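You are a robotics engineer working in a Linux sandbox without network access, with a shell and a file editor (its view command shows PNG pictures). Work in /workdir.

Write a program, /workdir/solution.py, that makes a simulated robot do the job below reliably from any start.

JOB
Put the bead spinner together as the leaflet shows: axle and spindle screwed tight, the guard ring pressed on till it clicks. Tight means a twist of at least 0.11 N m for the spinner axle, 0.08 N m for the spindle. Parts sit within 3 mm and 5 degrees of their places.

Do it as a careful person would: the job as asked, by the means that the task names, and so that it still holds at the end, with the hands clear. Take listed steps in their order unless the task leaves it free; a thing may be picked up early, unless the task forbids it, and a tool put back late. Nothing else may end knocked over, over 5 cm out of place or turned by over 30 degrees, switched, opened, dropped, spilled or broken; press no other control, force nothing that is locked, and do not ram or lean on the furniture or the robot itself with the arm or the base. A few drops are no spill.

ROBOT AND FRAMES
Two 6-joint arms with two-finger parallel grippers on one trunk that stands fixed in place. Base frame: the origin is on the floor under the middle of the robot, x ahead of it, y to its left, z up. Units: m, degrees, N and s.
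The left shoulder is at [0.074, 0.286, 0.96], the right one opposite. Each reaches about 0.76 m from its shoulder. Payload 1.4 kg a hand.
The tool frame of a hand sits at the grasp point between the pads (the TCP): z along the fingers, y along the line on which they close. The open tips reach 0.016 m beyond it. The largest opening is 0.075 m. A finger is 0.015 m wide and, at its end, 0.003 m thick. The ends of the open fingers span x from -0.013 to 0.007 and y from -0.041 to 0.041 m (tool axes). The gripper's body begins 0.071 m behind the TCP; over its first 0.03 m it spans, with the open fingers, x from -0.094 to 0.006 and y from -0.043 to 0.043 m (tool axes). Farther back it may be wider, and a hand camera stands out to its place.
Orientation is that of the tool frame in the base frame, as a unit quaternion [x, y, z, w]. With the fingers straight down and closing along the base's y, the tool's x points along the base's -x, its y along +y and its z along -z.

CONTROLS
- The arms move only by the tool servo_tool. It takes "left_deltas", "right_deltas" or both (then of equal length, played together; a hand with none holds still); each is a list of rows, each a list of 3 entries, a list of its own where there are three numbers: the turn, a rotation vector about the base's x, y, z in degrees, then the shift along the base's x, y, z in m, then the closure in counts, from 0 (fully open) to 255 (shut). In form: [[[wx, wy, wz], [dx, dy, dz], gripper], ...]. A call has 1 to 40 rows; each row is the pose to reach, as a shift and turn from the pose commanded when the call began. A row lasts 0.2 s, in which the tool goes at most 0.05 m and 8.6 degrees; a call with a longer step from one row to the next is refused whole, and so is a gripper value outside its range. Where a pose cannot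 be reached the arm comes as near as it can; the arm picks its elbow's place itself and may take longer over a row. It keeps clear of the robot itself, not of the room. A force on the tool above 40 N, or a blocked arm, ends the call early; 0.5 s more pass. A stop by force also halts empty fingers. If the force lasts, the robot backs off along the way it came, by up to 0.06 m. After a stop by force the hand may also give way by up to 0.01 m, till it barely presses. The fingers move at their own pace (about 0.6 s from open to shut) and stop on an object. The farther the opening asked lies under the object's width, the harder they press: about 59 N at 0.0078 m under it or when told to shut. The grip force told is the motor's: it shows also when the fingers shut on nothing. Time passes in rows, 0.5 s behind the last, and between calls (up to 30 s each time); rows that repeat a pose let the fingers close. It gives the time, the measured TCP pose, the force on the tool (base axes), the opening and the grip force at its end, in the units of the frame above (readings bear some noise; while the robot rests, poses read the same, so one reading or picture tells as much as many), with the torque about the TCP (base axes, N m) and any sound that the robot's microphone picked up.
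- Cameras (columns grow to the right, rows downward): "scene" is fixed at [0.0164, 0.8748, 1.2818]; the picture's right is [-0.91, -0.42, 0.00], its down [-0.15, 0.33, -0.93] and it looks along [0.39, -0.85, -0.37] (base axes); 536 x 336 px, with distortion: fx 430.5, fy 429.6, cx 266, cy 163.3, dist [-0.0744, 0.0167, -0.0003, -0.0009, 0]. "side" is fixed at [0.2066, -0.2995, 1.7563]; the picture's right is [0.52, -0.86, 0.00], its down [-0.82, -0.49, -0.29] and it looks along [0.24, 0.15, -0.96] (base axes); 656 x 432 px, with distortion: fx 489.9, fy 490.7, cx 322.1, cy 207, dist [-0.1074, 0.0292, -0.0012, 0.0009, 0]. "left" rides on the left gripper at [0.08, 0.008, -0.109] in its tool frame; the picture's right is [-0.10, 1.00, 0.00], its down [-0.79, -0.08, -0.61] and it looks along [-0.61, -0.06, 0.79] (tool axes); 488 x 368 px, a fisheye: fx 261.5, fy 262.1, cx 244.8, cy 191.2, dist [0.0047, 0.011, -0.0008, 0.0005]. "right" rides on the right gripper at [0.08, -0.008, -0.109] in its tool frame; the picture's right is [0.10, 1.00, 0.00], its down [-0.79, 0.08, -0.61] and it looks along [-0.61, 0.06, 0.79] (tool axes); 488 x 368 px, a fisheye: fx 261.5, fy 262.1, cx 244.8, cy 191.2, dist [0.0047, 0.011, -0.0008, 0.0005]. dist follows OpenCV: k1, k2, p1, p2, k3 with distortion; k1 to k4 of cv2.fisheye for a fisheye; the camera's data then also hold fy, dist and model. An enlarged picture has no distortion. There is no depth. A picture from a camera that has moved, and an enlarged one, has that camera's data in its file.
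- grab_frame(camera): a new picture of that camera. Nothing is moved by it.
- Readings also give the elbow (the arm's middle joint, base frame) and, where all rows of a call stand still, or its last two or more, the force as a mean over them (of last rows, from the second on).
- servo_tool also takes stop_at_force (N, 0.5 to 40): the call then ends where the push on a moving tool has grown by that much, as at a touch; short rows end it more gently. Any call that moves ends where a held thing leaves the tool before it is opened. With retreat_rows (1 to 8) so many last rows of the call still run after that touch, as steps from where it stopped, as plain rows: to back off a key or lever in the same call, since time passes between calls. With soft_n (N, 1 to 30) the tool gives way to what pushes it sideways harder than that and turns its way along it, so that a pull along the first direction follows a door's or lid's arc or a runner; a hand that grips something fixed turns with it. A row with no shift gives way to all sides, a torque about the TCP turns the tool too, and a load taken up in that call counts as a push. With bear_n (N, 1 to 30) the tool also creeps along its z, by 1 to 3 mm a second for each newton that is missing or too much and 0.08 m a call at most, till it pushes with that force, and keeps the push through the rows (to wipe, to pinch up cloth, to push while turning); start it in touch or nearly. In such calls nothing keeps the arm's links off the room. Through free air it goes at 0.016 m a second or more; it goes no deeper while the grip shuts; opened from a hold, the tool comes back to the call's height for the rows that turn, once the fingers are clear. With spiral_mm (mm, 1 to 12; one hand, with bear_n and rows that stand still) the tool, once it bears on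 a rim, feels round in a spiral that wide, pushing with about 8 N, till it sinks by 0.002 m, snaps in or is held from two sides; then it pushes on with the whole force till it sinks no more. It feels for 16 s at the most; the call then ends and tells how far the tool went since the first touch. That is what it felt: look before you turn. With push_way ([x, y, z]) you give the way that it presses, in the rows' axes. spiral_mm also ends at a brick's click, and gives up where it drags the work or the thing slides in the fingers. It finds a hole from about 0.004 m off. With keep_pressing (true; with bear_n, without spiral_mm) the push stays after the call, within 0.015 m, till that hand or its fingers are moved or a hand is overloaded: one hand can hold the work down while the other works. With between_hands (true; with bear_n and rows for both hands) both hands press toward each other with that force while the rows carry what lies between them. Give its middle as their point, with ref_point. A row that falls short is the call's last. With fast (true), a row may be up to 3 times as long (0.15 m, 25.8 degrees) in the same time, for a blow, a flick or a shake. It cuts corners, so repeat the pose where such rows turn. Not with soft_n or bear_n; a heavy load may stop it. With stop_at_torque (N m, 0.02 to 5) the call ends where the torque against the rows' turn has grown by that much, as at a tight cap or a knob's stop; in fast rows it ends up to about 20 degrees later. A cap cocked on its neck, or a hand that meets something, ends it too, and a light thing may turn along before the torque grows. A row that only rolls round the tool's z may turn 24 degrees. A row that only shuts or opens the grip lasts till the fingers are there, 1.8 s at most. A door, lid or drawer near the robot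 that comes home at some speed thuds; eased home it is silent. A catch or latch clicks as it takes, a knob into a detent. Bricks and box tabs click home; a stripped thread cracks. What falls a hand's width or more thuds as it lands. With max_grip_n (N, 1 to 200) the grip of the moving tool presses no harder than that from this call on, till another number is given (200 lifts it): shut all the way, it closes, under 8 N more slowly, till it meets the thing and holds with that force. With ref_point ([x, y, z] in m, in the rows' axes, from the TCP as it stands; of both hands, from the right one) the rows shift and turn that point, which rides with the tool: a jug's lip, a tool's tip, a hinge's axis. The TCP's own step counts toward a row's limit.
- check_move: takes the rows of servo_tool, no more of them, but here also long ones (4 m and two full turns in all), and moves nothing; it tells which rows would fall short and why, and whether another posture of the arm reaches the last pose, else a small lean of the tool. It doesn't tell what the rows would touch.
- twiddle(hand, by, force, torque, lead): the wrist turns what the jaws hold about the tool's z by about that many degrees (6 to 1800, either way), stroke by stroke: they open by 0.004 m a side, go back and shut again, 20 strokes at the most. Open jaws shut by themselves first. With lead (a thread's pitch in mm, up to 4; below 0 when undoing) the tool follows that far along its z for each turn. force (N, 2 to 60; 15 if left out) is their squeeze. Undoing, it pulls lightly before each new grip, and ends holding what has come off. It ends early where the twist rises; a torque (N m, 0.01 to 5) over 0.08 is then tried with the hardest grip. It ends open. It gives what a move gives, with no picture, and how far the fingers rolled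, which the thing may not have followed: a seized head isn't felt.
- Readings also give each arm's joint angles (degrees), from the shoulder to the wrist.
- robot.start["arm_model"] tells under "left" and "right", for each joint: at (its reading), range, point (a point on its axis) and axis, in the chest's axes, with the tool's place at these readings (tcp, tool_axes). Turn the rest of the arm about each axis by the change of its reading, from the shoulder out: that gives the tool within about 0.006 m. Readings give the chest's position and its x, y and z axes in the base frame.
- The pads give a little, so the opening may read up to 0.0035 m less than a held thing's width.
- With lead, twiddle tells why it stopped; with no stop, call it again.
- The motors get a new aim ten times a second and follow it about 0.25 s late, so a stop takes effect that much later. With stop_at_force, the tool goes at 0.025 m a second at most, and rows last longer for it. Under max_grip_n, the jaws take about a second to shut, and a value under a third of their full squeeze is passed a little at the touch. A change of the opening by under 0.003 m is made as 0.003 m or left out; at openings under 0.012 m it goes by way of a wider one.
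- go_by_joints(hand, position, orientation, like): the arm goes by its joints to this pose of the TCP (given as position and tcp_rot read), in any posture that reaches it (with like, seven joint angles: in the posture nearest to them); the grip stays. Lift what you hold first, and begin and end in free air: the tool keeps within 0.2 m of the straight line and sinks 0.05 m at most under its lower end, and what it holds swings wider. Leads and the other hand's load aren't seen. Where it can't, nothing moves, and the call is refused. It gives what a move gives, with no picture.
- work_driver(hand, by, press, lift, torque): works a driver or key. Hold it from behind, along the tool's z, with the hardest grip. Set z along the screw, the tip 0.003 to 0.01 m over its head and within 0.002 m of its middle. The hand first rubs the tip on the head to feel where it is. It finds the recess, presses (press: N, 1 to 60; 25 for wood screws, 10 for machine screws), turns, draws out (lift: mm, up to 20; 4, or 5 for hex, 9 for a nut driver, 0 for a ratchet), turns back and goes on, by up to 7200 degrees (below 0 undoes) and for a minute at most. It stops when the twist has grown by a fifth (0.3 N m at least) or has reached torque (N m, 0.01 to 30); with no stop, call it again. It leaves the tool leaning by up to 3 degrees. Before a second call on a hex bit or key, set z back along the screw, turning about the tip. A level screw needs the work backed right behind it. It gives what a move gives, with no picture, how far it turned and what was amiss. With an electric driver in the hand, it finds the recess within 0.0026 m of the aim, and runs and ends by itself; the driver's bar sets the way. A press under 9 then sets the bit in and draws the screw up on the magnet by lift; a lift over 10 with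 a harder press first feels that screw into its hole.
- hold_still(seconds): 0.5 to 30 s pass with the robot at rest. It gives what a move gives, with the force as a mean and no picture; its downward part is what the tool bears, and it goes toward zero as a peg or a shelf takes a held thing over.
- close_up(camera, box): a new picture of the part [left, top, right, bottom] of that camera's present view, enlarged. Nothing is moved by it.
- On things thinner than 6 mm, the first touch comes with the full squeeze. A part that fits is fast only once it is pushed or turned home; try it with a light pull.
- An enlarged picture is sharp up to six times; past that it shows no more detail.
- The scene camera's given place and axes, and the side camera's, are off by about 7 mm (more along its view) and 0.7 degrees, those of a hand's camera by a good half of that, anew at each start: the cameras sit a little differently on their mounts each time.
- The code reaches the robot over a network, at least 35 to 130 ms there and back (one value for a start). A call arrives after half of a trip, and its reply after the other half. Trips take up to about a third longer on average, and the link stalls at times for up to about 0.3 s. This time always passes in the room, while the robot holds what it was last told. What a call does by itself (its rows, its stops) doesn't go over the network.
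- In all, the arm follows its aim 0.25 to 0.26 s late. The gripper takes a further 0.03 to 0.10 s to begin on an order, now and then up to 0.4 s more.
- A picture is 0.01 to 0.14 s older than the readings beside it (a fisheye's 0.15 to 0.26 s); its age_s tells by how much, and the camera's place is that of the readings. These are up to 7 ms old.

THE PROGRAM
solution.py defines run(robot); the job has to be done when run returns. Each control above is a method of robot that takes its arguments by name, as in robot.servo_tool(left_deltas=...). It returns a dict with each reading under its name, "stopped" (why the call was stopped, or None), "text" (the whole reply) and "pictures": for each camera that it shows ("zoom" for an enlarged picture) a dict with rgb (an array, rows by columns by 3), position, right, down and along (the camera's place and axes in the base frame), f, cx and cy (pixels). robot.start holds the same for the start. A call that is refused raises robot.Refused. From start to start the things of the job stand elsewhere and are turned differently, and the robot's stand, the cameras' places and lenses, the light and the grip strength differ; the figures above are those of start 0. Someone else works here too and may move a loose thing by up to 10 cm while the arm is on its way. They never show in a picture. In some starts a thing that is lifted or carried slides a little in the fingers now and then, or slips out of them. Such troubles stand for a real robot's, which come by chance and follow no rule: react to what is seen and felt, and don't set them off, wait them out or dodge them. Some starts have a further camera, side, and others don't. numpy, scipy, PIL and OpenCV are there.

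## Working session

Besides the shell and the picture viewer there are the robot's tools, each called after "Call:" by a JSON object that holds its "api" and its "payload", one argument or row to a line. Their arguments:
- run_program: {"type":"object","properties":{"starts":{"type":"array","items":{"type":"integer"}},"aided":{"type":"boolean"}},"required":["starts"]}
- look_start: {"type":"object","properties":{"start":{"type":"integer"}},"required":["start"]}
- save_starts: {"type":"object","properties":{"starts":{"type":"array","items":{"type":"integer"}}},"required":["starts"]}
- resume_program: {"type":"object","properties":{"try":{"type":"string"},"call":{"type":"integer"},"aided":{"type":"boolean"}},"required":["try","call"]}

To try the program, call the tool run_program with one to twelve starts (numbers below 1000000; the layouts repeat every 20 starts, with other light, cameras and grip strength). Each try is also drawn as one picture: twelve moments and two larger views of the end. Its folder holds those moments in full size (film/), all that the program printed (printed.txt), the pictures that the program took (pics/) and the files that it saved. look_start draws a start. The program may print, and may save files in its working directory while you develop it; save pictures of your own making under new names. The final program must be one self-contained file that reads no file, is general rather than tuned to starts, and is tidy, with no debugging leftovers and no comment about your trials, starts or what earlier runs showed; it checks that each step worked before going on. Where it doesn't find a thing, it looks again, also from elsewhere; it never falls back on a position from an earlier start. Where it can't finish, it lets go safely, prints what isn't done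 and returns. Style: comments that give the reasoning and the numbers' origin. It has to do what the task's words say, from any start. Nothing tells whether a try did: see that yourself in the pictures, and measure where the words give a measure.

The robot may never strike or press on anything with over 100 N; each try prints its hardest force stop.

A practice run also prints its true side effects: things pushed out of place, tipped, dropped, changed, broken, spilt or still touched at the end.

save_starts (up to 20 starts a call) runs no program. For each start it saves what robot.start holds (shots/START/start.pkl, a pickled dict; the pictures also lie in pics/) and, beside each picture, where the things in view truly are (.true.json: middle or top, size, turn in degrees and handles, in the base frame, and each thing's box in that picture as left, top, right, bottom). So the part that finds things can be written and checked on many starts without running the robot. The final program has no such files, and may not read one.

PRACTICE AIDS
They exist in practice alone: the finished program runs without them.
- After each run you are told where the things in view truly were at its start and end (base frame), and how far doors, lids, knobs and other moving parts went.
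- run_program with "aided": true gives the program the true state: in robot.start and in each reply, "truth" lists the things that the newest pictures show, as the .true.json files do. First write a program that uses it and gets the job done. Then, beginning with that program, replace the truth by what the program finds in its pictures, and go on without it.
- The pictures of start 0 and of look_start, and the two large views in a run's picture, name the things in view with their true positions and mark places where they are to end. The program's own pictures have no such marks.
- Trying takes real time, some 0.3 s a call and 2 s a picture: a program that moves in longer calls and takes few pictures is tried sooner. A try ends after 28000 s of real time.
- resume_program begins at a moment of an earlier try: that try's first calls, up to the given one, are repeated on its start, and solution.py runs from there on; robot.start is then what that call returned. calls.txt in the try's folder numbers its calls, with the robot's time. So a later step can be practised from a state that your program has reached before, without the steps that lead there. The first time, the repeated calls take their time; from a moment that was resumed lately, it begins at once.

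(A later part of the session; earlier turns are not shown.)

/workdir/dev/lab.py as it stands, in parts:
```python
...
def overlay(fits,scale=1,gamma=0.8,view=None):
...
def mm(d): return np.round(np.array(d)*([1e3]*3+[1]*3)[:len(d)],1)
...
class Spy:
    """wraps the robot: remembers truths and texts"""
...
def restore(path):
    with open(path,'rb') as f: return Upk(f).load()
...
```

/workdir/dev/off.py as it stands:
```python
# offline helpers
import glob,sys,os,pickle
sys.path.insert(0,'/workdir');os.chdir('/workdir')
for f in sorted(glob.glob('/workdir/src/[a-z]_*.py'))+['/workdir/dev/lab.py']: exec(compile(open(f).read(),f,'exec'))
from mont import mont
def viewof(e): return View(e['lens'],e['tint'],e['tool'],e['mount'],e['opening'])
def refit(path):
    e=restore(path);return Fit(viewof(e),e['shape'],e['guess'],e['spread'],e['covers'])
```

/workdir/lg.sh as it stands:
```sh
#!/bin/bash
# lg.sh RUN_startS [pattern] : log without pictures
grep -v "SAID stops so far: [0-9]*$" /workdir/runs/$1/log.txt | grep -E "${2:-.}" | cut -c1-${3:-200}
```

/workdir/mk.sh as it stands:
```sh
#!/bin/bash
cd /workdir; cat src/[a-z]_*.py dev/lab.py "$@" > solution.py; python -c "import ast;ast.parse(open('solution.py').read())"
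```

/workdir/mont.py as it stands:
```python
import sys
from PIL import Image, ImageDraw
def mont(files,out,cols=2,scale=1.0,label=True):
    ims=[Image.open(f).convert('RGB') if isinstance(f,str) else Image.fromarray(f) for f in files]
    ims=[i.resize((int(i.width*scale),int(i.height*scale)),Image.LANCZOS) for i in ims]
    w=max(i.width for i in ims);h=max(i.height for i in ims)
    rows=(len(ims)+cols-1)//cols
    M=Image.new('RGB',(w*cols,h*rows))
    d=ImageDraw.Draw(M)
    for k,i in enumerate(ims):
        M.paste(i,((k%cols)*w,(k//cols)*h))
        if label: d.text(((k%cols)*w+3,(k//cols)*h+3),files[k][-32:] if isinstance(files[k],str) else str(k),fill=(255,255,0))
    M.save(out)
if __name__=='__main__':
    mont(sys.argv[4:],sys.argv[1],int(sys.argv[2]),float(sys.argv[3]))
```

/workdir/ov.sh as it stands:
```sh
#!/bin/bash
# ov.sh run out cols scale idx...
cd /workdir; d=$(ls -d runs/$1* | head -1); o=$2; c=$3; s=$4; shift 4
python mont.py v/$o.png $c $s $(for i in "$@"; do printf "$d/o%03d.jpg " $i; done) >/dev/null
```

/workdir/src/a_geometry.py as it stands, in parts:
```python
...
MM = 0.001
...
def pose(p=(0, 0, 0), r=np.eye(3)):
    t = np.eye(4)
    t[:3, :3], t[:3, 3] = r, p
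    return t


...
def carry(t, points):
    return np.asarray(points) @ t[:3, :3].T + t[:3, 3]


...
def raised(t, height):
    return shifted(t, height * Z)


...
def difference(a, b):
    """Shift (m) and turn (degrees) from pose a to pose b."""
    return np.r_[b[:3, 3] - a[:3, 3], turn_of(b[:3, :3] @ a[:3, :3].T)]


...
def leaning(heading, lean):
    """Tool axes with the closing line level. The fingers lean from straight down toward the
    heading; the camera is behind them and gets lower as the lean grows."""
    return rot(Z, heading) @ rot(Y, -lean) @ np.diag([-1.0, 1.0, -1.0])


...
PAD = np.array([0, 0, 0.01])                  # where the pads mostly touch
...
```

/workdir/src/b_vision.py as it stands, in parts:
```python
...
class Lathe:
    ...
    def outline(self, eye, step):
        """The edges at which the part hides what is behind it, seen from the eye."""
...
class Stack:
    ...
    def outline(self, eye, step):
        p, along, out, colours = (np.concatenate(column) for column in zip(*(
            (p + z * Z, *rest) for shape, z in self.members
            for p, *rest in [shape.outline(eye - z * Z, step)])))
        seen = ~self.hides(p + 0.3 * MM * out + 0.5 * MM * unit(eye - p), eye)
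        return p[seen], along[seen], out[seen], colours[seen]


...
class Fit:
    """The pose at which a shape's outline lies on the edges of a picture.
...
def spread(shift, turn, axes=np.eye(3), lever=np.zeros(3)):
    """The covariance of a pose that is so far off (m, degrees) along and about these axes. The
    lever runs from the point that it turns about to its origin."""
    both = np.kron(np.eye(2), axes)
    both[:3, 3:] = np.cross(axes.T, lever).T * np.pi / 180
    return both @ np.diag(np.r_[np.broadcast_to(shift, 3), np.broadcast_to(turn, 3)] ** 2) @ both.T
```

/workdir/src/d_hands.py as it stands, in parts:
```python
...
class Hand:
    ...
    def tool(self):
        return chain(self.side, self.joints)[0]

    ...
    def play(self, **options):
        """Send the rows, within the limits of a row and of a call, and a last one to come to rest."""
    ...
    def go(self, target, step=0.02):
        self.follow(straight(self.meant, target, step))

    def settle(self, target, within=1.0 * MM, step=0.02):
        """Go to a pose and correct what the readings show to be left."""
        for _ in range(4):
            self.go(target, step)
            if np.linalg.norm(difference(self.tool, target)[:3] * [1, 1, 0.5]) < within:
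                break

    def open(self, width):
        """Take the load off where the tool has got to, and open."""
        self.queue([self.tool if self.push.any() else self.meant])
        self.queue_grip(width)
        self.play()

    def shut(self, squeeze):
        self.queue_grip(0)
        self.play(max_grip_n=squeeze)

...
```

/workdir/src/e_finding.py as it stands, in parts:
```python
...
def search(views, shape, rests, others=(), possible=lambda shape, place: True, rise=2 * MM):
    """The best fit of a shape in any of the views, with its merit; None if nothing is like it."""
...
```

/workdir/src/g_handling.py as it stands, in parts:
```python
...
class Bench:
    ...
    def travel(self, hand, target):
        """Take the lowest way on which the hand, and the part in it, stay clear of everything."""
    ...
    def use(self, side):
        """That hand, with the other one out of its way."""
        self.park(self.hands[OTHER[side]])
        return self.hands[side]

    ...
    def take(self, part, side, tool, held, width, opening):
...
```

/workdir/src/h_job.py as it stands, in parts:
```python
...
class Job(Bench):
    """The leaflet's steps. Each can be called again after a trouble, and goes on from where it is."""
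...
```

View /workdir/v/a.png

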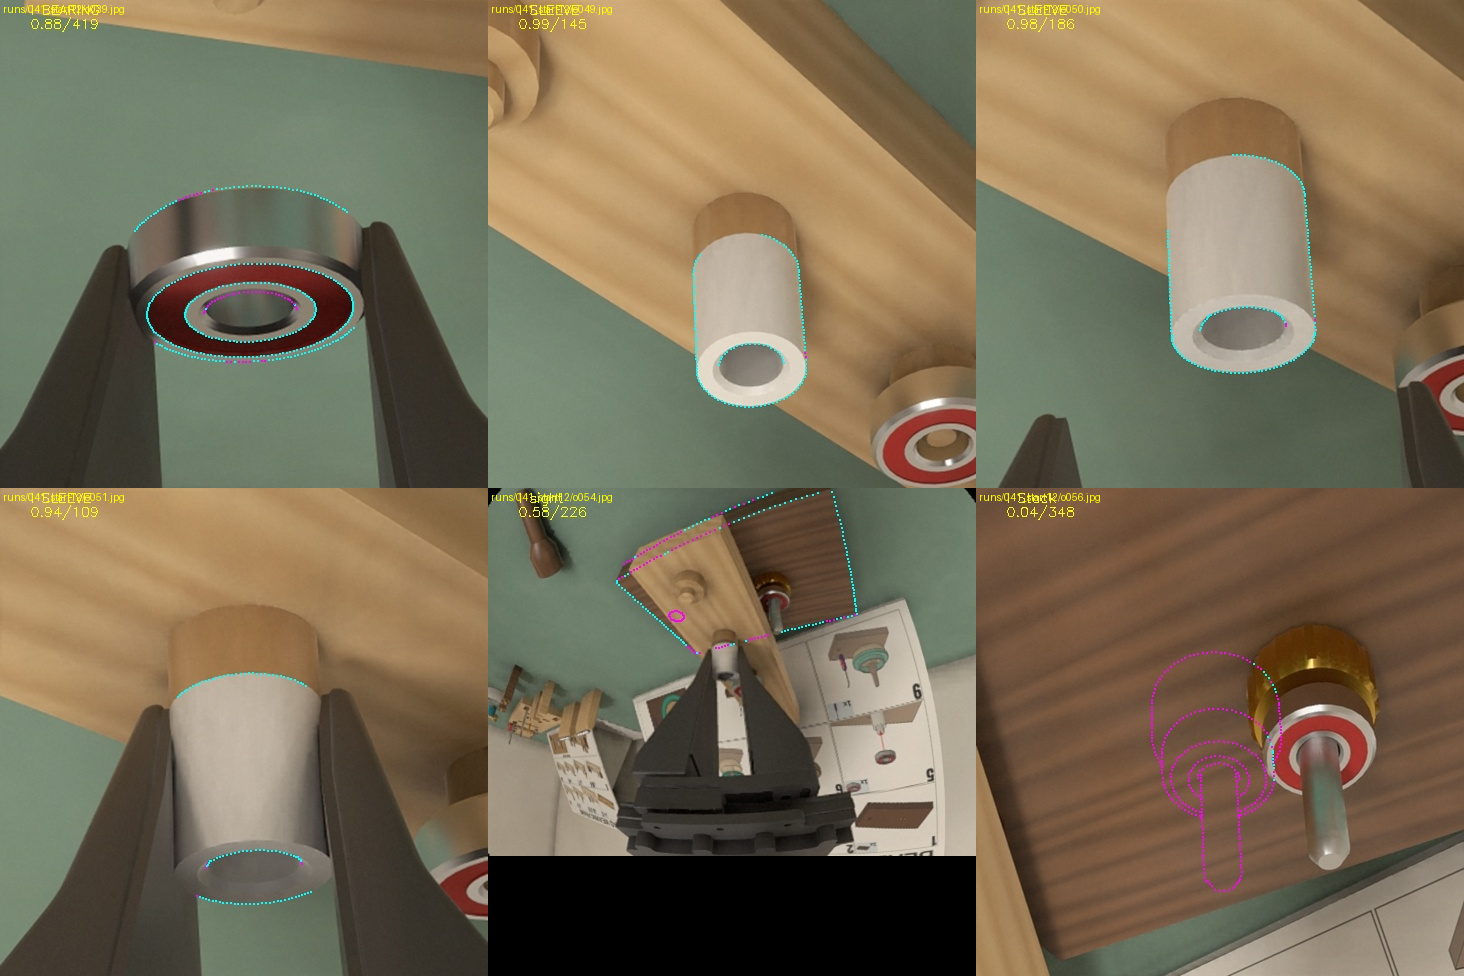

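```bash
cd /workdir && cat > dev/t16.py <<'E'
import re,sys,numpy as np
np.set_printoptions(precision=1,suppress=True)
for run in sys.argv[1:]:
    calls=open('runs/%s/replies.txt'%run).read().split('--- ')[1:];last={};out=[]
    for c in calls:
        head=c.split('\n')[0]
        pos={s:np.array(eval(m.group(1))) for s in('left','right') for m in [re.search(s+r'_position: (\[.*?\])',c)] if m}
        m=re.search(r"'(left|right)_deltas': \((\d+), array\(\[ ?-?0\., +-?0\., +-?0\.\]\), array\(\[ ?-?0\., +-?0\., +-?0\.\]\), (\d+)",head)
        if m and m.group(3)=='255' and int(m.group(2))<5 and m.group(1) in last: out.append('%s%s%s'%(head.split()[0],m.group(1)[0],(pos[m.group(1)]-last[m.group(1)])*1e3))
        last.update(pos)
    print(run,' '.join(out))
E
python dev/t16.py 041_start{0,6,7,12,17}; grep -A22 -E "^--- (199|201|202) " runs/041_start12/replies.txt | grep -E "^---|left_(pos|joint)|^t:|left joint" | cut -c1-200
```

```text
041_start0 27r[-0.2  0.4 -1.7] 57r[-0.8  0.4 -0.6] 165r[ 0.2 -0.9  0.2] 182r[-0.7  0.4 -0.4] 213r[ 1.4 -0.1  0.2] 242r[ 0.   0.3 -1.1] 273l[ 0.5  0.  -0.3] 303r[ 0.5 -0.8 -1.3] 358r[ 0.  -0.6 -0.2] 437r[-1.9  2.7 -1. ] 442l[1.2 0.4 0.2] 472r[-1.2 -0.1 -3. ] 488r[-0.7 -0.6 -1. ] 529r[ 0.6 -0.1 -0.9] 559r[ 1.   1.1 -1. ] 573r[-0.1  0.1 -2. ]
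041_start6 26r[-0.5  0.3 -0.3] 41r[0.9 0.6 0. ] 64r[-0.4  0.3 -0.6] 121r[ 0.7 -0.7  0.1] 145r[-1.5  0.4 -1.5] 170r[-2.2 -0.6 -1.3] 203r[-1.6  0.2 -2.3] 229r[-3.5 -0.2 -0.3] 248r[-0.2  0.1 -1.4] 277r[-0.4  0.9 -0.8] 325r[-0.6  0.3 -0.6] 457r[-0.2  0.  -0.5] 462l[-0.1 -0.5  0.2] 496r[-0.2  0.1  0.8] 511r[-0.6 -0.6 -1.4]
041_start7 26r[-0.7 -0.5 -1.8] 56l[-0.3  0.6 -1.5] 141l[-0.1 -1.5  0.2] 165l[-0.3  0.2 -1. ] 191l[-0.1  0.1 -1.4] 218l[-0.7 -0.5 -1.2] 249l[-0.3 -0.5 -0.8] 274l[-0.8  0.3 -0.7] 326l[-0.4 -0.7  0.3] 400l[-0.2 -0.2 -0.2] 405r[ 1.6 -0.5 -0.2] 436r[-0.6 -0.4 -2.9] 450l[ 0.1  0.4 -5.3] 500l[ 0.4  0.2 -0.5] 516l[-1.5 -0.1 -0.9] 530l[-1.3 -0.2 -2.8] 544l[-1.3  0.1 -2.6]
041_start12 27r[0.2 0.5 0.2] 58l[-0.2  0.7 -0.5] 139l[-0.8 -0.5 -0.4] 156l[-0.3  0.2 -1.6] 202l[-0.3  1.1 -4.3]
041_start17 29r[-1.3  0.  -1.4] 56r[ 1.  -0.5 -0.3] 141r[-0.4  0.   0.2] 162r[-0.2  0.5 -1.3] 191r[-0.2  0.4  0.1] 221r[-0.7  0.1 -2. ] 251l[ 0.   0.8 -0.9] 280r[0.1 0.8 0.5]
--- 199 servo_tool {'left_deltas': (4, array([-0.1,  0.2, -0.1]), array([  6. ,  -1.9, -33.5]), 146)}
t: 405.3
left_position: [0.4659, -0.1298, 0.8112]
left_joint angles: [47.3, 63.1, 0.0, 49.7, 36.1, 94.3, 8.0]
left joints allow a turn about the tool's z of: [130.0, -110.0]
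--- 200 close_up {'camera': 'left', 'box': [196, 95, 276, 175]}
--- 201 servo_tool {'left_deltas': (6, array([-0.1,  0. ,  0.1]), array([  1.9,   1.5, -20.6]), 146)}
t: 407.2
left_position: [0.468, -0.1297, 0.7905]
left_joint angles: [47.1, 64.8, 0.0, 51.4, 32.6, 94.3, 7.9]
left joints allow a turn about the tool's z of: [130.0, -110.0]
--- 202 servo_tool {'left_deltas': (3, array([0., 0., 0.]), array([0., 0., 0.]), 255), 'max_grip_n': 30}
t: 409.2
left_position: [0.4677, -0.1286, 0.7862]
left_joint angles: [47.0, 65.1, 0.0, 51.5, 32.5, 94.2, 7.9]
left joints allow a turn about the tool's z of: [130.0, -110.0]
```

```bash
cd /workdir && cat > dev/z3.py <<'E'

def run(robot):
    job=Job(Spy(robot))
    for side,p,hd,lean in(('left',[0.468,-0.05,0.86],-39,30),('right',[0.5,-0.2,0.87],0,45),('right',[0.35,-0.2,0.87],30,10)):
        h=job.use(side);t=pose(p,leaning(hd,lean));job.travel(h,raised(t,0.055))
        for mode in ('as is','no slack','as is','no slack'):
            h.open(0.032);h.settle(raised(t,0.055),2*MM);h.settle(raised(t,0.02),2*MM);h.settle(t,1.2*MM,6*MM)
            out=[mm((h.tool-t)[:3,3])]
            if mode!='as is': h.aim_was=h.aim;h.slack=np.zeros(6);h.rows.append((h.wanted+h.sag,h.closure))
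            h.shut(30);out.append(mm((h.tool-t)[:3,3]))
            for k in range(2):
                h.rows=[(h.aim,h.closure)]*10;h.play();out.append(mm((h.tool-t)[:3,3]))
            print(side,mode,*out)
E
./mk.sh dev/z3.py
```

```text
(no output)
```

Call:
{"api": "run_program", "payload": {
  "starts": [12],
  "aided": true
}}

```text
start 12: the program ran to its end; ended at 192 s after 97 calls; force stops 0; side effects: none; picture: runs/042_start12/film.png
truly, at the start (base frame, m): spinner foot middle [0.568, 0.029, 0.75], turned -93.0 degrees; ball bearing middle [0.514, -0.125, 0.768], turned 90.0 degrees; ball bearing middle [0.43, -0.124, 0.768], turned 90.0 degrees; spacer sleeve middle [0.472, -0.125, 0.773], turned 90.0 degrees; spinner bowl middle [0.461, 0.235, 0.77], turned -180.0 degrees; beading needle middle [0.601, -0.128, 0.796], turned 110.0 degrees; spinner axle middle [0.48, -0.21, 0.753], turned 72.0 degrees; guard ring middle [0.423, 0.091, 0.752], turned -77.0 degrees; spindle middle [0.413, -0.042, 0.75], turned -162.0 degrees; peg block middle [0.52, -0.125, 0.755], turned -90.0 degrees; brake cheek middle [0.458, -0.365, 0.774], turned -93.0 degrees; plain cheek middle [0.528, -0.365, 0.771], turned -86.0 degrees; brake cheek middle [0.458, -0.445, 0.774], turned -87.0 degrees; coil bridge middle [0.603, -0.325, 0.779], turned 3.0 degrees; plain cheek middle [0.528, -0.445, 0.771], turned -94.0 degrees
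truly, at the end (base frame, m): spinner foot middle [0.568, 0.029, 0.75], turned -93.0 degrees; ball bearing middle [0.514, -0.125, 0.768], turned 90.0 degrees; ball bearing middle [0.43, -0.124, 0.768], turned 90.0 degrees; spacer sleeve middle [0.472, -0.125, 0.773], turned 90.0 degrees; spinner bowl middle [0.461, 0.235, 0.77], turned -180.0 degrees; beading needle middle [0.601, -0.128, 0.796], turned 110.0 degrees; spinner axle middle [0.48, -0.21, 0.753], turned 72.0 degrees; guard ring middle [0.423, 0.091, 0.752], turned -77.0 degrees; spindle middle [0.413, -0.042, 0.75], turned -162.0 degrees; brake cheek middle [0.458, -0.365, 0.774], turned -93.0 degrees; peg block middle [0.52, -0.125, 0.755], turned -90.0 degrees; plain cheek middle [0.528, -0.365, 0.771], turned -86.0 degrees; brake cheek middle [0.458, -0.445, 0.774], turned -87.0 degrees; coil bridge middle [0.603, -0.325, 0.779], turned 3.0 degrees; plain cheek middle [0.528, -0.445, 0.771], turned -94.0 degrees; coil bridge middle [0.603, -0.435, 0.779], turned -3.0 degrees
left as is [-0.1  0.1  1.2] [0.1 0.1 1.3] [0.  0.1 1.2] [0.  0.1 1.1]
left no slack [0.8 0.7 0.2] [-0.4 -0.1  0.6] [-0.4 -0.1  0.6] [-0.4 -0.1  0.5]
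left as is [-0.5 -0.5  0.7] [-1.  -0.1 -2.1] [-0.9 -0.2 -2. ] [-0.9 -0.2 -2. ]
left no slack [-0.6  0.1 -3.8] [ 0.6 -0.7  3.2] [ 0.6 -0.7  3.2] [ 0.6 -0.7  3.2]
right as is [0.6 0.3 0.4] [-0.6  0.4 -1.2] [-0.6  0.4 -1.2] [-0.5  0.4 -1.2]
right no slack [0.2 0.6 0.7] [-0.5 -0.3  0.4] [-0.5 -0.2  0.4] [-0.5 -0.2  0.4]
right as is [0.8 0.7 0.9] [ 0.2  0.5 -0.7] [ 0.2  0.3 -0.8] [ 0.2  0.3 -0.9]
right no slack [0.7 0.1 0.2] [ 0.1  0.3 -0.4] [ 0.1  0.3 -0.5] [-0.   0.2 -0.5]
right as is [ 0.1  0.8 -1.2] [-0.7  1.  -2.9] [-0.7  1.  -2.9] [-0.7  1.  -2.9]
right no slack [-0.1  0.2 -0.1] [-0.5 -1.2  0.2] [-0.4 -1.2  0.2] [-0.4 -1.2  0.2]
right as is [ 1.  -0.   0.2] [ 1.   0.2 -1.4] [ 0.9  0.2 -1.5] [ 0.9  0.1 -1.5]
right no slack [-0.2  0.2 -1.8] [0.2 0.2 1. ] [0.3 0.2 1.1] [0.4 0.2 1.2]
```

```bash
cd /workdir && cat > dev/z3.py <<'E'

def run(robot):
    job=Job(Spy(robot))
    for side,p,hd,lean in(('left',[0.468,-0.05,0.86],-39,30),('right',[0.5,-0.2,0.87],0,45)):
        h=job.use(side);t=pose(p,leaning(hd,lean));job.travel(h,raised(t,0.055))
        for mode in 'hgs'*3:
            h.open(0.032);h.settle(raised(t,0.055),2*MM);h.settle(raised(t,0.02),2*MM);h.go(t,6*MM)
            z=lambda:float(mm((h.tool-t)[:3,3])[2])
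            out=[z()]
            if mode=='h':
                for k in range(3): h.take(h.robot.hold_still(seconds=0.5));out.append(z())
            if mode=='s':
                for k in range(3): h.rows=[(h.aim,h.closure)];h.play();out.append(z())
            h.shut(30);out.append(('shut',z()))
            h.open(0.032);out.append(('open',z()))
            h.shut(30);out.append(('shut',z()))
            print(side,mode,*out)
E
./mk.sh dev/z3.py
```

```text
(no output)
```

Call:
{"api": "run_program", "payload": {
  "starts": [12]
}}

```text
start 12: the program ran to its end; ended at 280 s after 175 calls; force stops 0; side effects: none; picture: runs/043_start12/film.png
truly, at the start (base frame, m): spinner foot middle [0.568, 0.029, 0.75], turned -93.0 degrees; ball bearing middle [0.514, -0.125, 0.768], turned 90.0 degrees; ball bearing middle [0.43, -0.124, 0.768], turned 90.0 degrees; spacer sleeve middle [0.472, -0.125, 0.773], turned 90.0 degrees; spinner bowl middle [0.461, 0.235, 0.77], turned -180.0 degrees; beading needle middle [0.601, -0.128, 0.796], turned 110.0 degrees; spinner axle middle [0.48, -0.21, 0.753], turned 72.0 degrees; guard ring middle [0.423, 0.091, 0.752], turned -77.0 degrees; spindle middle [0.413, -0.042, 0.75], turned -162.0 degrees; peg block middle [0.52, -0.125, 0.755], turned -90.0 degrees; brake cheek middle [0.458, -0.365, 0.774], turned -93.0 degrees; plain cheek middle [0.528, -0.365, 0.771], turned -86.0 degrees; brake cheek middle [0.458, -0.445, 0.774], turned -87.0 degrees; coil bridge middle [0.603, -0.325, 0.779], turned 3.0 degrees; plain cheek middle [0.528, -0.445, 0.771], turned -94.0 degrees
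truly, at the end (base frame, m): spinner foot middle [0.568, 0.029, 0.75], turned -93.0 degrees; ball bearing middle [0.514, -0.125, 0.768], turned 90.0 degrees; ball bearing middle [0.43, -0.124, 0.768], turned 90.0 degrees; spacer sleeve middle [0.472, -0.125, 0.773], turned 90.0 degrees; spinner bowl middle [0.461, 0.235, 0.77], turned -180.0 degrees; beading needle middle [0.601, -0.128, 0.796], turned 110.0 degrees; spinner axle middle [0.48, -0.21, 0.753], turned 72.0 degrees; guard ring middle [0.423, 0.091, 0.752], turned -77.0 degrees; spindle middle [0.413, -0.042, 0.75], turned -162.0 degrees; peg block middle [0.52, -0.125, 0.755], turned -90.0 degrees; coil bridge middle [0.603, -0.325, 0.779], turned 3.0 degrees; plain cheek middle [0.528, -0.365, 0.771], turned -86.0 degrees; brake cheek middle [0.458, -0.365, 0.774], turned -93.0 degrees; plain cheek middle [0.528, -0.445, 0.771], turned -94.0 degrees; brake cheek middle [0.458, -0.445, 0.774], turned -87.0 degrees; coil bridge middle [0.603, -0.435, 0.779], turned -3.0 degrees
left h 0.3 0.2 0.2 0.1 ('shut', -2.4) ('open', -2.7) ('shut', -5.9)
left g -0.1 ('shut', -2.9) ('open', -3.0) ('shut', -3.7)
left s 0.2 0.1 0.1 0.0 ('shut', -3.1) ('open', -3.1) ('shut', -3.4)
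left h 2.0 1.9 1.9 1.8 ('shut', -2.0) ('open', -2.1) ('shut', -1.9)
left g 1.4 ('shut', -2.6) ('open', -2.5) ('shut', -2.7)
left s 0.5 -0.5 -0.6 -0.6 ('shut', -2.4) ('open', -4.0) ('shut', -6.2)
left h -0.9 -1.3 -1.4 -1.4 ('shut', -3.6) ('open', -3.5) ('shut', -5.6)
left g 0.3 ('shut', -3.0) ('open', -2.8) ('shut', -4.7)
left s 1.7 1.6 1.6 1.5 ('shut', -3.0) ('open', -4.8) ('shut', -4.5)
right h 0.7 0.6 0.6 0.6 ('shut', -0.6) ('open', -1.2) ('shut', -1.4)
right g 0.1 ('shut', -2.8) ('open', -2.8) ('shut', -2.7)
right s 0.1 0.1 0.0 0.0 ('shut', -1.3) ('open', -1.2) ('shut', -1.5)
right h 0.4 0.4 0.3 0.3 ('shut', -1.4) ('open', -2.5) ('shut', -2.4)
right g 1.4 ('shut', -1.8) ('open', -1.6) ('shut', -2.2)
right s 0.6 0.6 0.5 0.5 ('shut', -1.6) ('open', -2.0) ('shut', -2.1)
right h 1.2 1.2 1.1 1.1 ('shut', -0.2) ('open', -0.3) ('shut', -1.2)
right g 0.9 ('shut', -1.3) ('open', -1.4) ('shut', -1.7)
right s 0.4 0.4 0.3 0.3 ('shut', -0.7) ('open', -0.3) ('shut', -1.6)
```

```bash
cd /workdir && ./lg.sh 041_start6 . 190 | awk '/STEP 8/,0' | grep -v -E "twist 1|DUMP" | cut -c1-5,12- | head -120
```

```text
 315  STEP 8 screw the spindle on
 317  INSPECTED spindle [ 334.3 -376.8  749.8] -135 96 T:pindle [0.327, -0.373] y-77 t97 z0.731
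 321    o090 r SPINDLE 0.84/164 s0.4 [-0.1 -0.9 -0.6  0.2 -0.2 -0.3]
 323    o091 r SPINDLE 0.94/179 s3.4 [-0.1  0.5 -2.8 -1.7  1.7  0.3]
 324  AT spindle right hd -135 lean 21 room 22 miss [-0.4  0.7 -1.4]
 325  shut right 0.0117
 327    o092 r SPINDLE 0.92/122 s3.1 [ 2.3 -0.4  0.8 -0.1 -0.3  0.2]
 328    o093 r SPINDLE 0.96/85 s0.5 [ 1.   1.   0.2 -0.2  0.1  0.3]
 329    o094 r SPINDLE 0.92/126 s0.2 [ 0.  -0.   0.7  0.3 -0.3  0. ]
 332    o095 r SPINDLE 0.91/134 s0.3 [-0.2 -0.3 -0.  -0.2  0.2  0. ]
 335    o096 r RING 0.86/73 s3.7 [-0.3  2.7 -0.4  0.  -1.7  0. ]
 336    o097 r SPINDLE 0.90/134 s0.1 [-0. -0. -0. -0.  0. -0.]
 339    o098 r RING 0.88/215 s3.0 [-1.3 -0.2  1.  -0.3  1.2 -0. ]
 344  press 1.5 short [ 0.6 -0.5  0.1]
 348    o099 r RING 0.85/198 s0.4 [-1.2  0.7  0.6 -0.6 -0.5 -0. ]
 349    o100 r SPINDLE 0.95/166 s1.7 [ 0.1  0.1  0.6  1.3 -0.4  0. ]
 349  CONFIRMED spindle T:pindle [0.399, -0.08] y-121 t0 z0.828 T:r foot [0.4, -0.102] y-89 t0 z0.74
 354    o101 r SPINDLE 0.91/151 s1.1 [-3.1  1.7  1.8  0.7 -0.1  0. ]
 356    o102 r SPINDLE 0.91/186 s0.9 [-0.   0.4 -0.7  0.6 -0.   0. ]
 357  AT spindle right hd 99 lean 20 room 31 miss [-0.8  0.1 -0.4]
 387    o103 r RING 0.83/299 s0.5 [-3.5  3.   0.4 -0.3 -0.1  0. ]
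 388    o104 r SPINDLE 0.84/187 s1.3 [ 0.  -0.2  1.4  1.   0.  -0. ]
 388  CONFIRMED spindle T:pindle [0.398, -0.079] y153 t0 z0.822 T:r foot [0.399, -0.102] y-89 t0 z0.74
 393    o105 r RING 0.87/224 s0.9 [-1.8  1.8 -0.  -0.5 -0.6 -0. ]
 395    o106 r RING 0.94/196 s0.9 [-1.   1.2  0.5 -0.4 -0.4  0. ]
 397  AT guard ring right hd 76 lean 54 room 41 miss [ 0.5 -0.4  0.8]
 404    o107 l SPINDLE 0.88/136 s3.1 [-6.6 -3.3  7.9 -0.4  0.7 -0. ]
 408  SAID stopped in row 2 (left hand): the arm was blocked (hand on the other arm); the commanded pose is now the measured one
 408  TROUBLE stopped in row 2 (left hand): the arm was blocked (hand on the other arm); the commanded pose is now the measured one [('screw_on_spindle', 1821), ('new', 2017), ('approa
 416    o108 r RING 0.85/213 s1.5 [-1.6 -8.6  0.2 -0.2 -0.7 -0. ]
 420    o109 r RING 0.91/226 s0.8 [-0.2  0.1  0.6 -0.2 -0.5  0. ]
 422  AT guard ring right hd 76 lean 54 room 41 miss [0.7 0.9 0.4]
 429    o110 l SPINDLE 0.96/76 s2.4 [ 0.5 -3.2 -2.7  2.1 -0.5 -0. ]
 430  SAID stopped in row 4 (left hand): the force on the tool passed its limit at 41 N (the readings are from after the stop) (hand on the other arm); the commanded pose is now the me
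 430  TROUBLE stopped in row 4 (left hand): the force on the tool passed its limit at 41 N (the readings are from after the stop) (hand on the other arm); the commanded pose is now the
 437    o111 r RING 0.79/201 s3.2 [  6.6 -20.7   0.1  -0.3  -0.6  -0. ]
 441    o112 r RING 0.90/232 s0.6 [-0.5  0.6  0.3 -0.2 -0.5  0. ]
 445  AT guard ring right hd 76 lean 54 room 41 miss [0.4 0.5 1.3]
 450    o113 l SPINDLE 0.89/142 s3.4 [  8.7 -12.9   6.5  -1.    0.4  -0. ]
 453    o114 l SPINDLE 0.90/161 s1.5 [ 1.1 -2.1  0.  -1.2  0.   0. ]
 456  AT spindle left hd -29 lean 61 room 57 miss [-0.9 -0.6  0.9]
 457  shut right 0.0042
 461  twist 4 0.01 T:r axle [0.406, -0.101] y18 t0 z0.752 T:r foot [0.407, -0.124] y-88 t0 z0.74
 462  shut left 0.0117
 466  twist 4 0.09 T:pindle [0.408, -0.102] y121 t2 z0.822 T:r bowl [0.407, -0.101] y-46 t2 z0.772
 470  twist 4 0.13 T:pindle [0.408, -0.102] y117 t2 z0.822 T:r bowl [0.407, -0.101] y-46 t2 z0.772
 478    o115 l RING 0.85/287 s2.1 [  7.4 -16.2   6.1  -0.1   1.   -0. ]
 479    o116 l SPINDLE 0.80/176 s0.7 [-0.3  0.6  0.8  0.4  0.2  0. ]
 479  CONFIRMED spindle T:pindle [0.407, -0.1] y105 t0 z0.822 T:r foot [0.407, -0.124] y-88 t0 z0.74
 482  STEP 9 stand the needle in the foot
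 484    o117 r NEEDLE 0.98/53 s1.5 [ 4.8 -4.2 -0.6 -0.  -1.7 -0. ]
 484  HOOK -159.3 world -159.3 T:needle [0.449, -0.276] y109 t0 z0.744 T:r foot [0.407, -0.124] y-88 t0 z0.74
 484  MOVE right lean 45 (1, False, 4)
 488    o118 r NEEDLE 0.96/82 s1.1 [ 1.2  2.6  0.2 -0.  -1.1  0. ]
 491    o119 r NEEDLE 0.86/116 s1.8 [-0.8 -0.5  1.4 -0.4 -1.3 -0. ]
 495  AT needle right hd 9 lean 45 room 37 miss [ 0.6 -0.3  1.8]
 496  shut right 0.011
 501    o120 r NEEDLE 1.00/51 s1.4 [ 1.8  3.3 -1.  -0.  -2.1  0. ]
 501  HOOK -128.4 world -128.4 T:needle [0.452, -0.278] y140 t0 z0.744 T:r foot [0.407, -0.124] y-88 t0 z0.74
 501  MOVE right lean 55 (32, True, np.float64(17.836401465471408))
 506    o121 r NEEDLE 0.89/87 s1.5 [-0.9 -5.7  1.8 -1.  -0.3  0. ]
 509    o122 r NEEDLE 0.94/118 s1.0 [-0.3  0.8  0.4 -0.9  0.  -0. ]
 510  AT needle right hd -39 lean 55 room 43 miss [-0.4  0.1  0.4]
 511  shut right 0.011
 514    o123 r sight 0.62/177 s3.2 [-1.2 -2.5 -0.   0.2 -0.3  0.4]
 515    o124 r NEEDLE 0.68/132 s5.3 [-0.7  6.   1.5 17.5  0.9 -1. ]
 516    o125 r NEEDLE 0.94/77 s1.7 [-0.5  0.7  2.7 13.2  0.8 -0.5]
 517    o126 r NEEDLE 0.79/139 s2.8 [-0.3  5.9 -1.   7.9  0.2 -0.5]
 522    o127 r FOOT 0.60/194 s3.2 [ 2.9 -2.2 -0.2 -0.2 -0.2  0.7]
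 523    o128 r NEEDLE 0.60/141 s1.3 [-0.2 -1.   0.8 -0.3  0.6  0.1]
 528    o129 r FOOT 0.48/193 s1.2 [ 1.   0.3 -0.2  0.2 -0.1  0.1]
 533  press 1.5 short [-0.2 -0.2  7.3]
 535    o130 r NEEDLE 0.83/138 s4.2 [-0.1 -4.3  2.  -3.8 -1.1 -0.2]
 536    o131 r NEEDLE 0.95/77 s0.8 [ 0.5 -4.9  3.3 -6.2 -0.8 -0.1]
 537    o132 r NEEDLE 0.81/136 s1.2 [-0.  -0.8  0.2 -3.2 -0.1 -0.1]
 539    o133 r FOOT 0.43/200 s1.6 [-0.2 -0.2  1.4  0.1  0.  -0.3]
 543  press 1.5 short [0.6 0.1 8.4]
 545    o134 r NEEDLE 0.85/136 s1.6 [-0.5 -1.4 -0.5 -1.4 -0.  -0.3]
 547    o135 r FOOT 0.47/205 s1.5 [ 0.6 -1.3  0.3  0.  -0.2 -0. ]
 552  press 1.5 short [0.2 0.9 8.2]
 554    o136 r NEEDLE 0.86/135 s1.2 [-0.3 -0.9 -0.6 -1.  -0.  -0.1]
 558    o137 r FOOT 0.44/209 s0.9 [-0.3 -0.4 -0.4 -0.   0.3  0. ]
 562  press 1.5 short [-0.2 -0.   8.6]
 564    o138 r NEEDLE 0.83/133 s2.0 [-1.2 -1.4 -0.4 -1.4  0.2 -0.5]
 566    o139 r FOOT 0.48/212 s0.6 [ 0.3  0.4  0.2  0.  -0.1 -0. ]
 571  press 1.5 short [ 1.3 -0.1  8.4]
 573    o140 r NEEDLE 0.85/132 s1.5 [-0.5 -1.4 -0.2 -1.2 -0.  -0.2]
 577    o141 r FOOT 0.47/209 s0.8 [-0.4 -0.7  0.2  0.1 -0.   0.1]
 582  press 1.5 short [-1.  -0.2  8.3]
 584    o142 r NEEDLE 0.82/131 s1.6 [-0.4 -1.5 -0.8 -0.9  0.  -0.2]
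 588    o143 r FOOT 0.47/210 s1.7 [ 0.5 -1.6 -0.   0.  -0.2 -0.1]
 593  press 1.5 short [0.3 0.2 8.2]
 595    o144 r NEEDLE 0.83/130 s1.1 [-0.4 -1.  -0.5 -0.4 -0.  -0.2]
 598    o145 r FOOT 0.49/212 s1.4 [-0.7  1.2 -0.1 -0.  -0.1  0.2]
 603  press 1.5 short [ 1.1 -0.1  8.1]
 605    o146 r NEEDLE 0.81/129 s1.2 [-0.5 -1.3 -0.1 -0.6  0.2 -0.1]
 610    o147 r FOOT 0.48/212 s0.9 [ 0.4 -0.5  0.4  0.1  0.1 -0.2]
 615  press 1.5 short [0.1 1.3 8.1]
 616  TROUBLE the needle does not go in [('stand_needle', 1891), ('mount', 1662), ('put_in', 1603)]
 620    o148 l sight 0.54/109 s3.9 [-0.6  0.6 -0.3 -0.8  0.2  0.2]
 622    o149 l sight 0.54/76 s2.7 [ 0.7 -1.5 -1.2 -0.1  0.7 -0.3]
 624    o150 l sight 1.00/39 s2.0 [ 0.3 -0.6 -0.1 -0.6  0.1  0.2]
 627    o151 r sight 0.53/97 s1.7 [ 0.2 -0.1 -0.4  0.   0.1  0.1]
 631    o152 r sight 0.62/103 s3.3 [-0.4 -0.4 -0.1  0.4 -0.   0.4]
 631  FOUND foot [ 409.2 -108.6] -88 rack [ 373.5 -274.8] needle (360, -256, 766, -155, 89)
 633    o153 r NEEDLE 0.00/102 s0.0 [ 0.  0.  0. -0.  0.  0.]
 633  TROUBLE the needle is not where it should be [('stand_needle', 1883), ('new', 2017), ('see_hook', 1843), ('lose', 1443)]
 634  TROUBLE no place to lay it down [('recover', 1910), ('put_aside', 1553), ('cheapest', 1211)]
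 637    o154 l sight 0.68/41 s2.1 [ 0.4 -0.7  0.1 -0.   0.1  0.1]
 639    o155 l sight 0.94/116 s2.3 [ 0.3 -0.5 -0.3  0.4  0.   0.1]
 641    o156 l sight 0.59/39 s2.7 [ 1.2 -1.3 -0.8  0.5  0.1  0.3]
 644    o157 r sight 0.92/63 s3.7 [ 0.1 -0.1 -0.2  0.5  0.5  0.3]
 646    o158 r sight 0.53/110 s2.6 [ 0.1 -0.2 -0.1  0.3  0.3  0.2]
 648    o159 r sight 0.65/92 s1.6 [-0.1 -0.2 -0.3  0.1 -0.2  0.2]
 648  FOUND foot [ 410.2 -110.9] -88 rack [ 370.8 -260.4] needle (375, -282, 746, -7, 89)
 650    o160 r NEEDLE 0.00/44 s0.0 [ 0.  0.  0. -0. -0.  0.]
 650  TROUBLE the needle is not where it should be [('stand_needle', 1883), ('new', 2017), ('see_hook', 1843), ('lose', 1443)]
 654    o161 l sight 0.80/74 s1.8 [ 0.4 -0.9 -0.   0.1  0.3 -0.1]
 656    o162 l sight 0.85/88 s1.5 [ 0.6 -0.9 -1.2  0.2 -0.1  0.1]
 658    o163 l sight 0.95/38 s2.2 [ 1.2 -1.2 -1.3  0.2  0.   0.3]
```

```bash
cd /workdir && ./ov.sh 041_start6 a 3 1 107 110 122 124 126 127; ls runs/041_start6/film; grep -A24 -E "^--- (408|430) " runs/041_start6/replies.txt | grep -E "^---|_(pos|tcp|joint)" | cut -c1-200
```

```text
00_0s.png
01_67s.png
02_109s.png
03_158s.png
04_249s.png
05_362s.png
06_446s.png
07_612s.png
08_872s.png
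09_1088s.png
10_1273s.png
11_1459s.png
--- 408 servo_tool {'left_deltas': (2, array([ 1.5,  2.7, -3.3]), array([-15.5,  -1.6, -12. ]), 119)}
left_position: [0.4123, -0.0729, 0.9023]
left_tcp_rot: [0.179, 0.836, -0.087, 0.511]
left_joint angles: [54.5, 24.8, 0.0, 113.3, -16.4, 118.6, 14.1]
right_position: [0.425, -0.119, 0.8231]
right_tcp_rot: [-0.525, 0.71, 0.331, 0.333]
right_joint angles: [10.9, 28.3, 0.0, 119.2, 6.1, 38.7, -49.1]
--- 409 servo_tool {'left_deltas': (6, array([-0.3, -0.2,  0.1]), array([-0.1, -0.7, 53.7]), 119)}
--- 430 servo_tool {'left_deltas': (4, array([ 2.3,  2.9, -1. ]), array([-12.7,   6.3, -53.5]), 119)}
left_position: [0.4237, -0.0971, 0.9439]
left_tcp_rot: [0.165, 0.803, -0.158, 0.55]
left_joint angles: [53.8, 23.2, 0.0, 112.2, -23.2, 114.3, 14.0]
right_position: [0.4421, -0.128, 0.8252]
right_tcp_rot: [-0.485, 0.741, 0.318, 0.338]
right_joint angles: [9.5, 28.8, 0.0, 117.9, 3.7, 40.8, -43.1]
--- 431 servo_tool {'right_deltas': (6, array([-0. , -0.5, -0.1]), array([ 0.9, -0.5, 56.4]), 194)}
```

View /workdir/v/a.png

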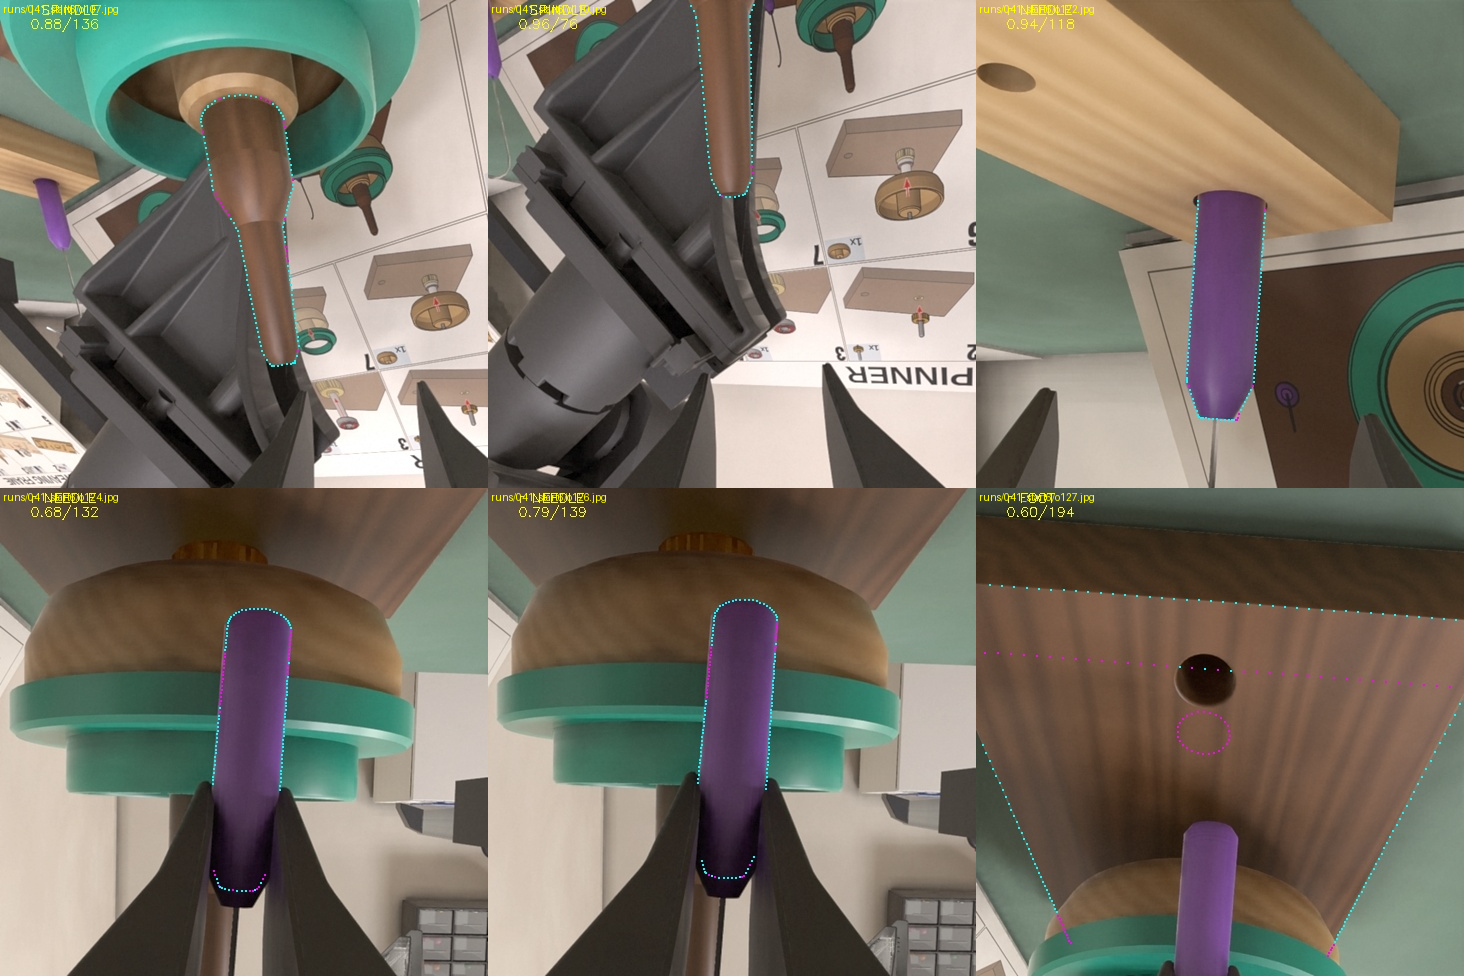

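```bash
cd /workdir && cat > dev/t17.py <<'E'
exec(open('/workdir/dev/off.py').read())
ims=[]
for f,sw in(('041_start6/fit124',0.01),('041_start6/fit124',4),('041_start0/fit133',0.01),('041_start0/fit133',4),('041_start0/fit121',0.01),('041_start7/fit017',0.01)):
    e=restore('runs/%s.pkl'%f);v=viewof(e);g=e['guess']
    fit=Fit(v,e['shape'],g,spread([3*MM,.7*MM,3*MM],[1.5,sw,1.5],v.tool[:3,:3],g[:3,3]-carry(v.tool,PAD)),e['covers'])
    d=difference(g,fit.pose);print(f,sw,fit.support,mm(np.r_[v.tool[:3,:3].T@d[:3],v.tool[:3,:3].T@d[3:]]),mm(d))
    im=overlay([fit],2,0.55);uv=fit.outline()[1].mean(0)*2;x,y=np.clip(np.int32(uv),[250,340],[726,636]);ims.append(im[y-340:y+340,x-250:x+250])
cv2.imwrite('v/a.png',np.vstack([np.hstack(ims[:3]),np.hstack(ims[3:])])[...,::-1])
E
python dev/t17.py
```

```text
041_start6/fit124 0.01 0.5677966101694916 [-1.9  0.8  1.3 -0.1 -0.   0. ] [-0.7  2.1  0.9  0.   0.1  0. ]
041_start6/fit124 4 0.7153284671532847 [ -4.8   0.9   4.9  -0.9 -19.8   0.8] [-0.7  6.8  1.4 19.8  1.  -1. ]
041_start0/fit133 0.01 0.7478260869565218 [-2.   0.5  0.2 -0.   0.  -0. ] [-0.2  1.4  1.5 -0.  -0.   0. ]
041_start0/fit133 4 0.8211382113821138 [ -4.3   0.7   3.4  -0.3 -11.6   0.5] [ 0.3  5.3  1.5 11.5 -1.5  0. ]
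041_start0/fit121 0.01 0.7678571428571429 [-0.7  0.6 -1.9 -0.3 -0.   0.3] [-0.8 -1.1  1.6  0.   0.5  0.1]
041_start7/fit017 0.01 0.5157232704402516 [-0.9  0.   0.2  0.2 -0.  -0.1] [ 0.8 -0.1  0.3 -0.2  0.   0. ]
```

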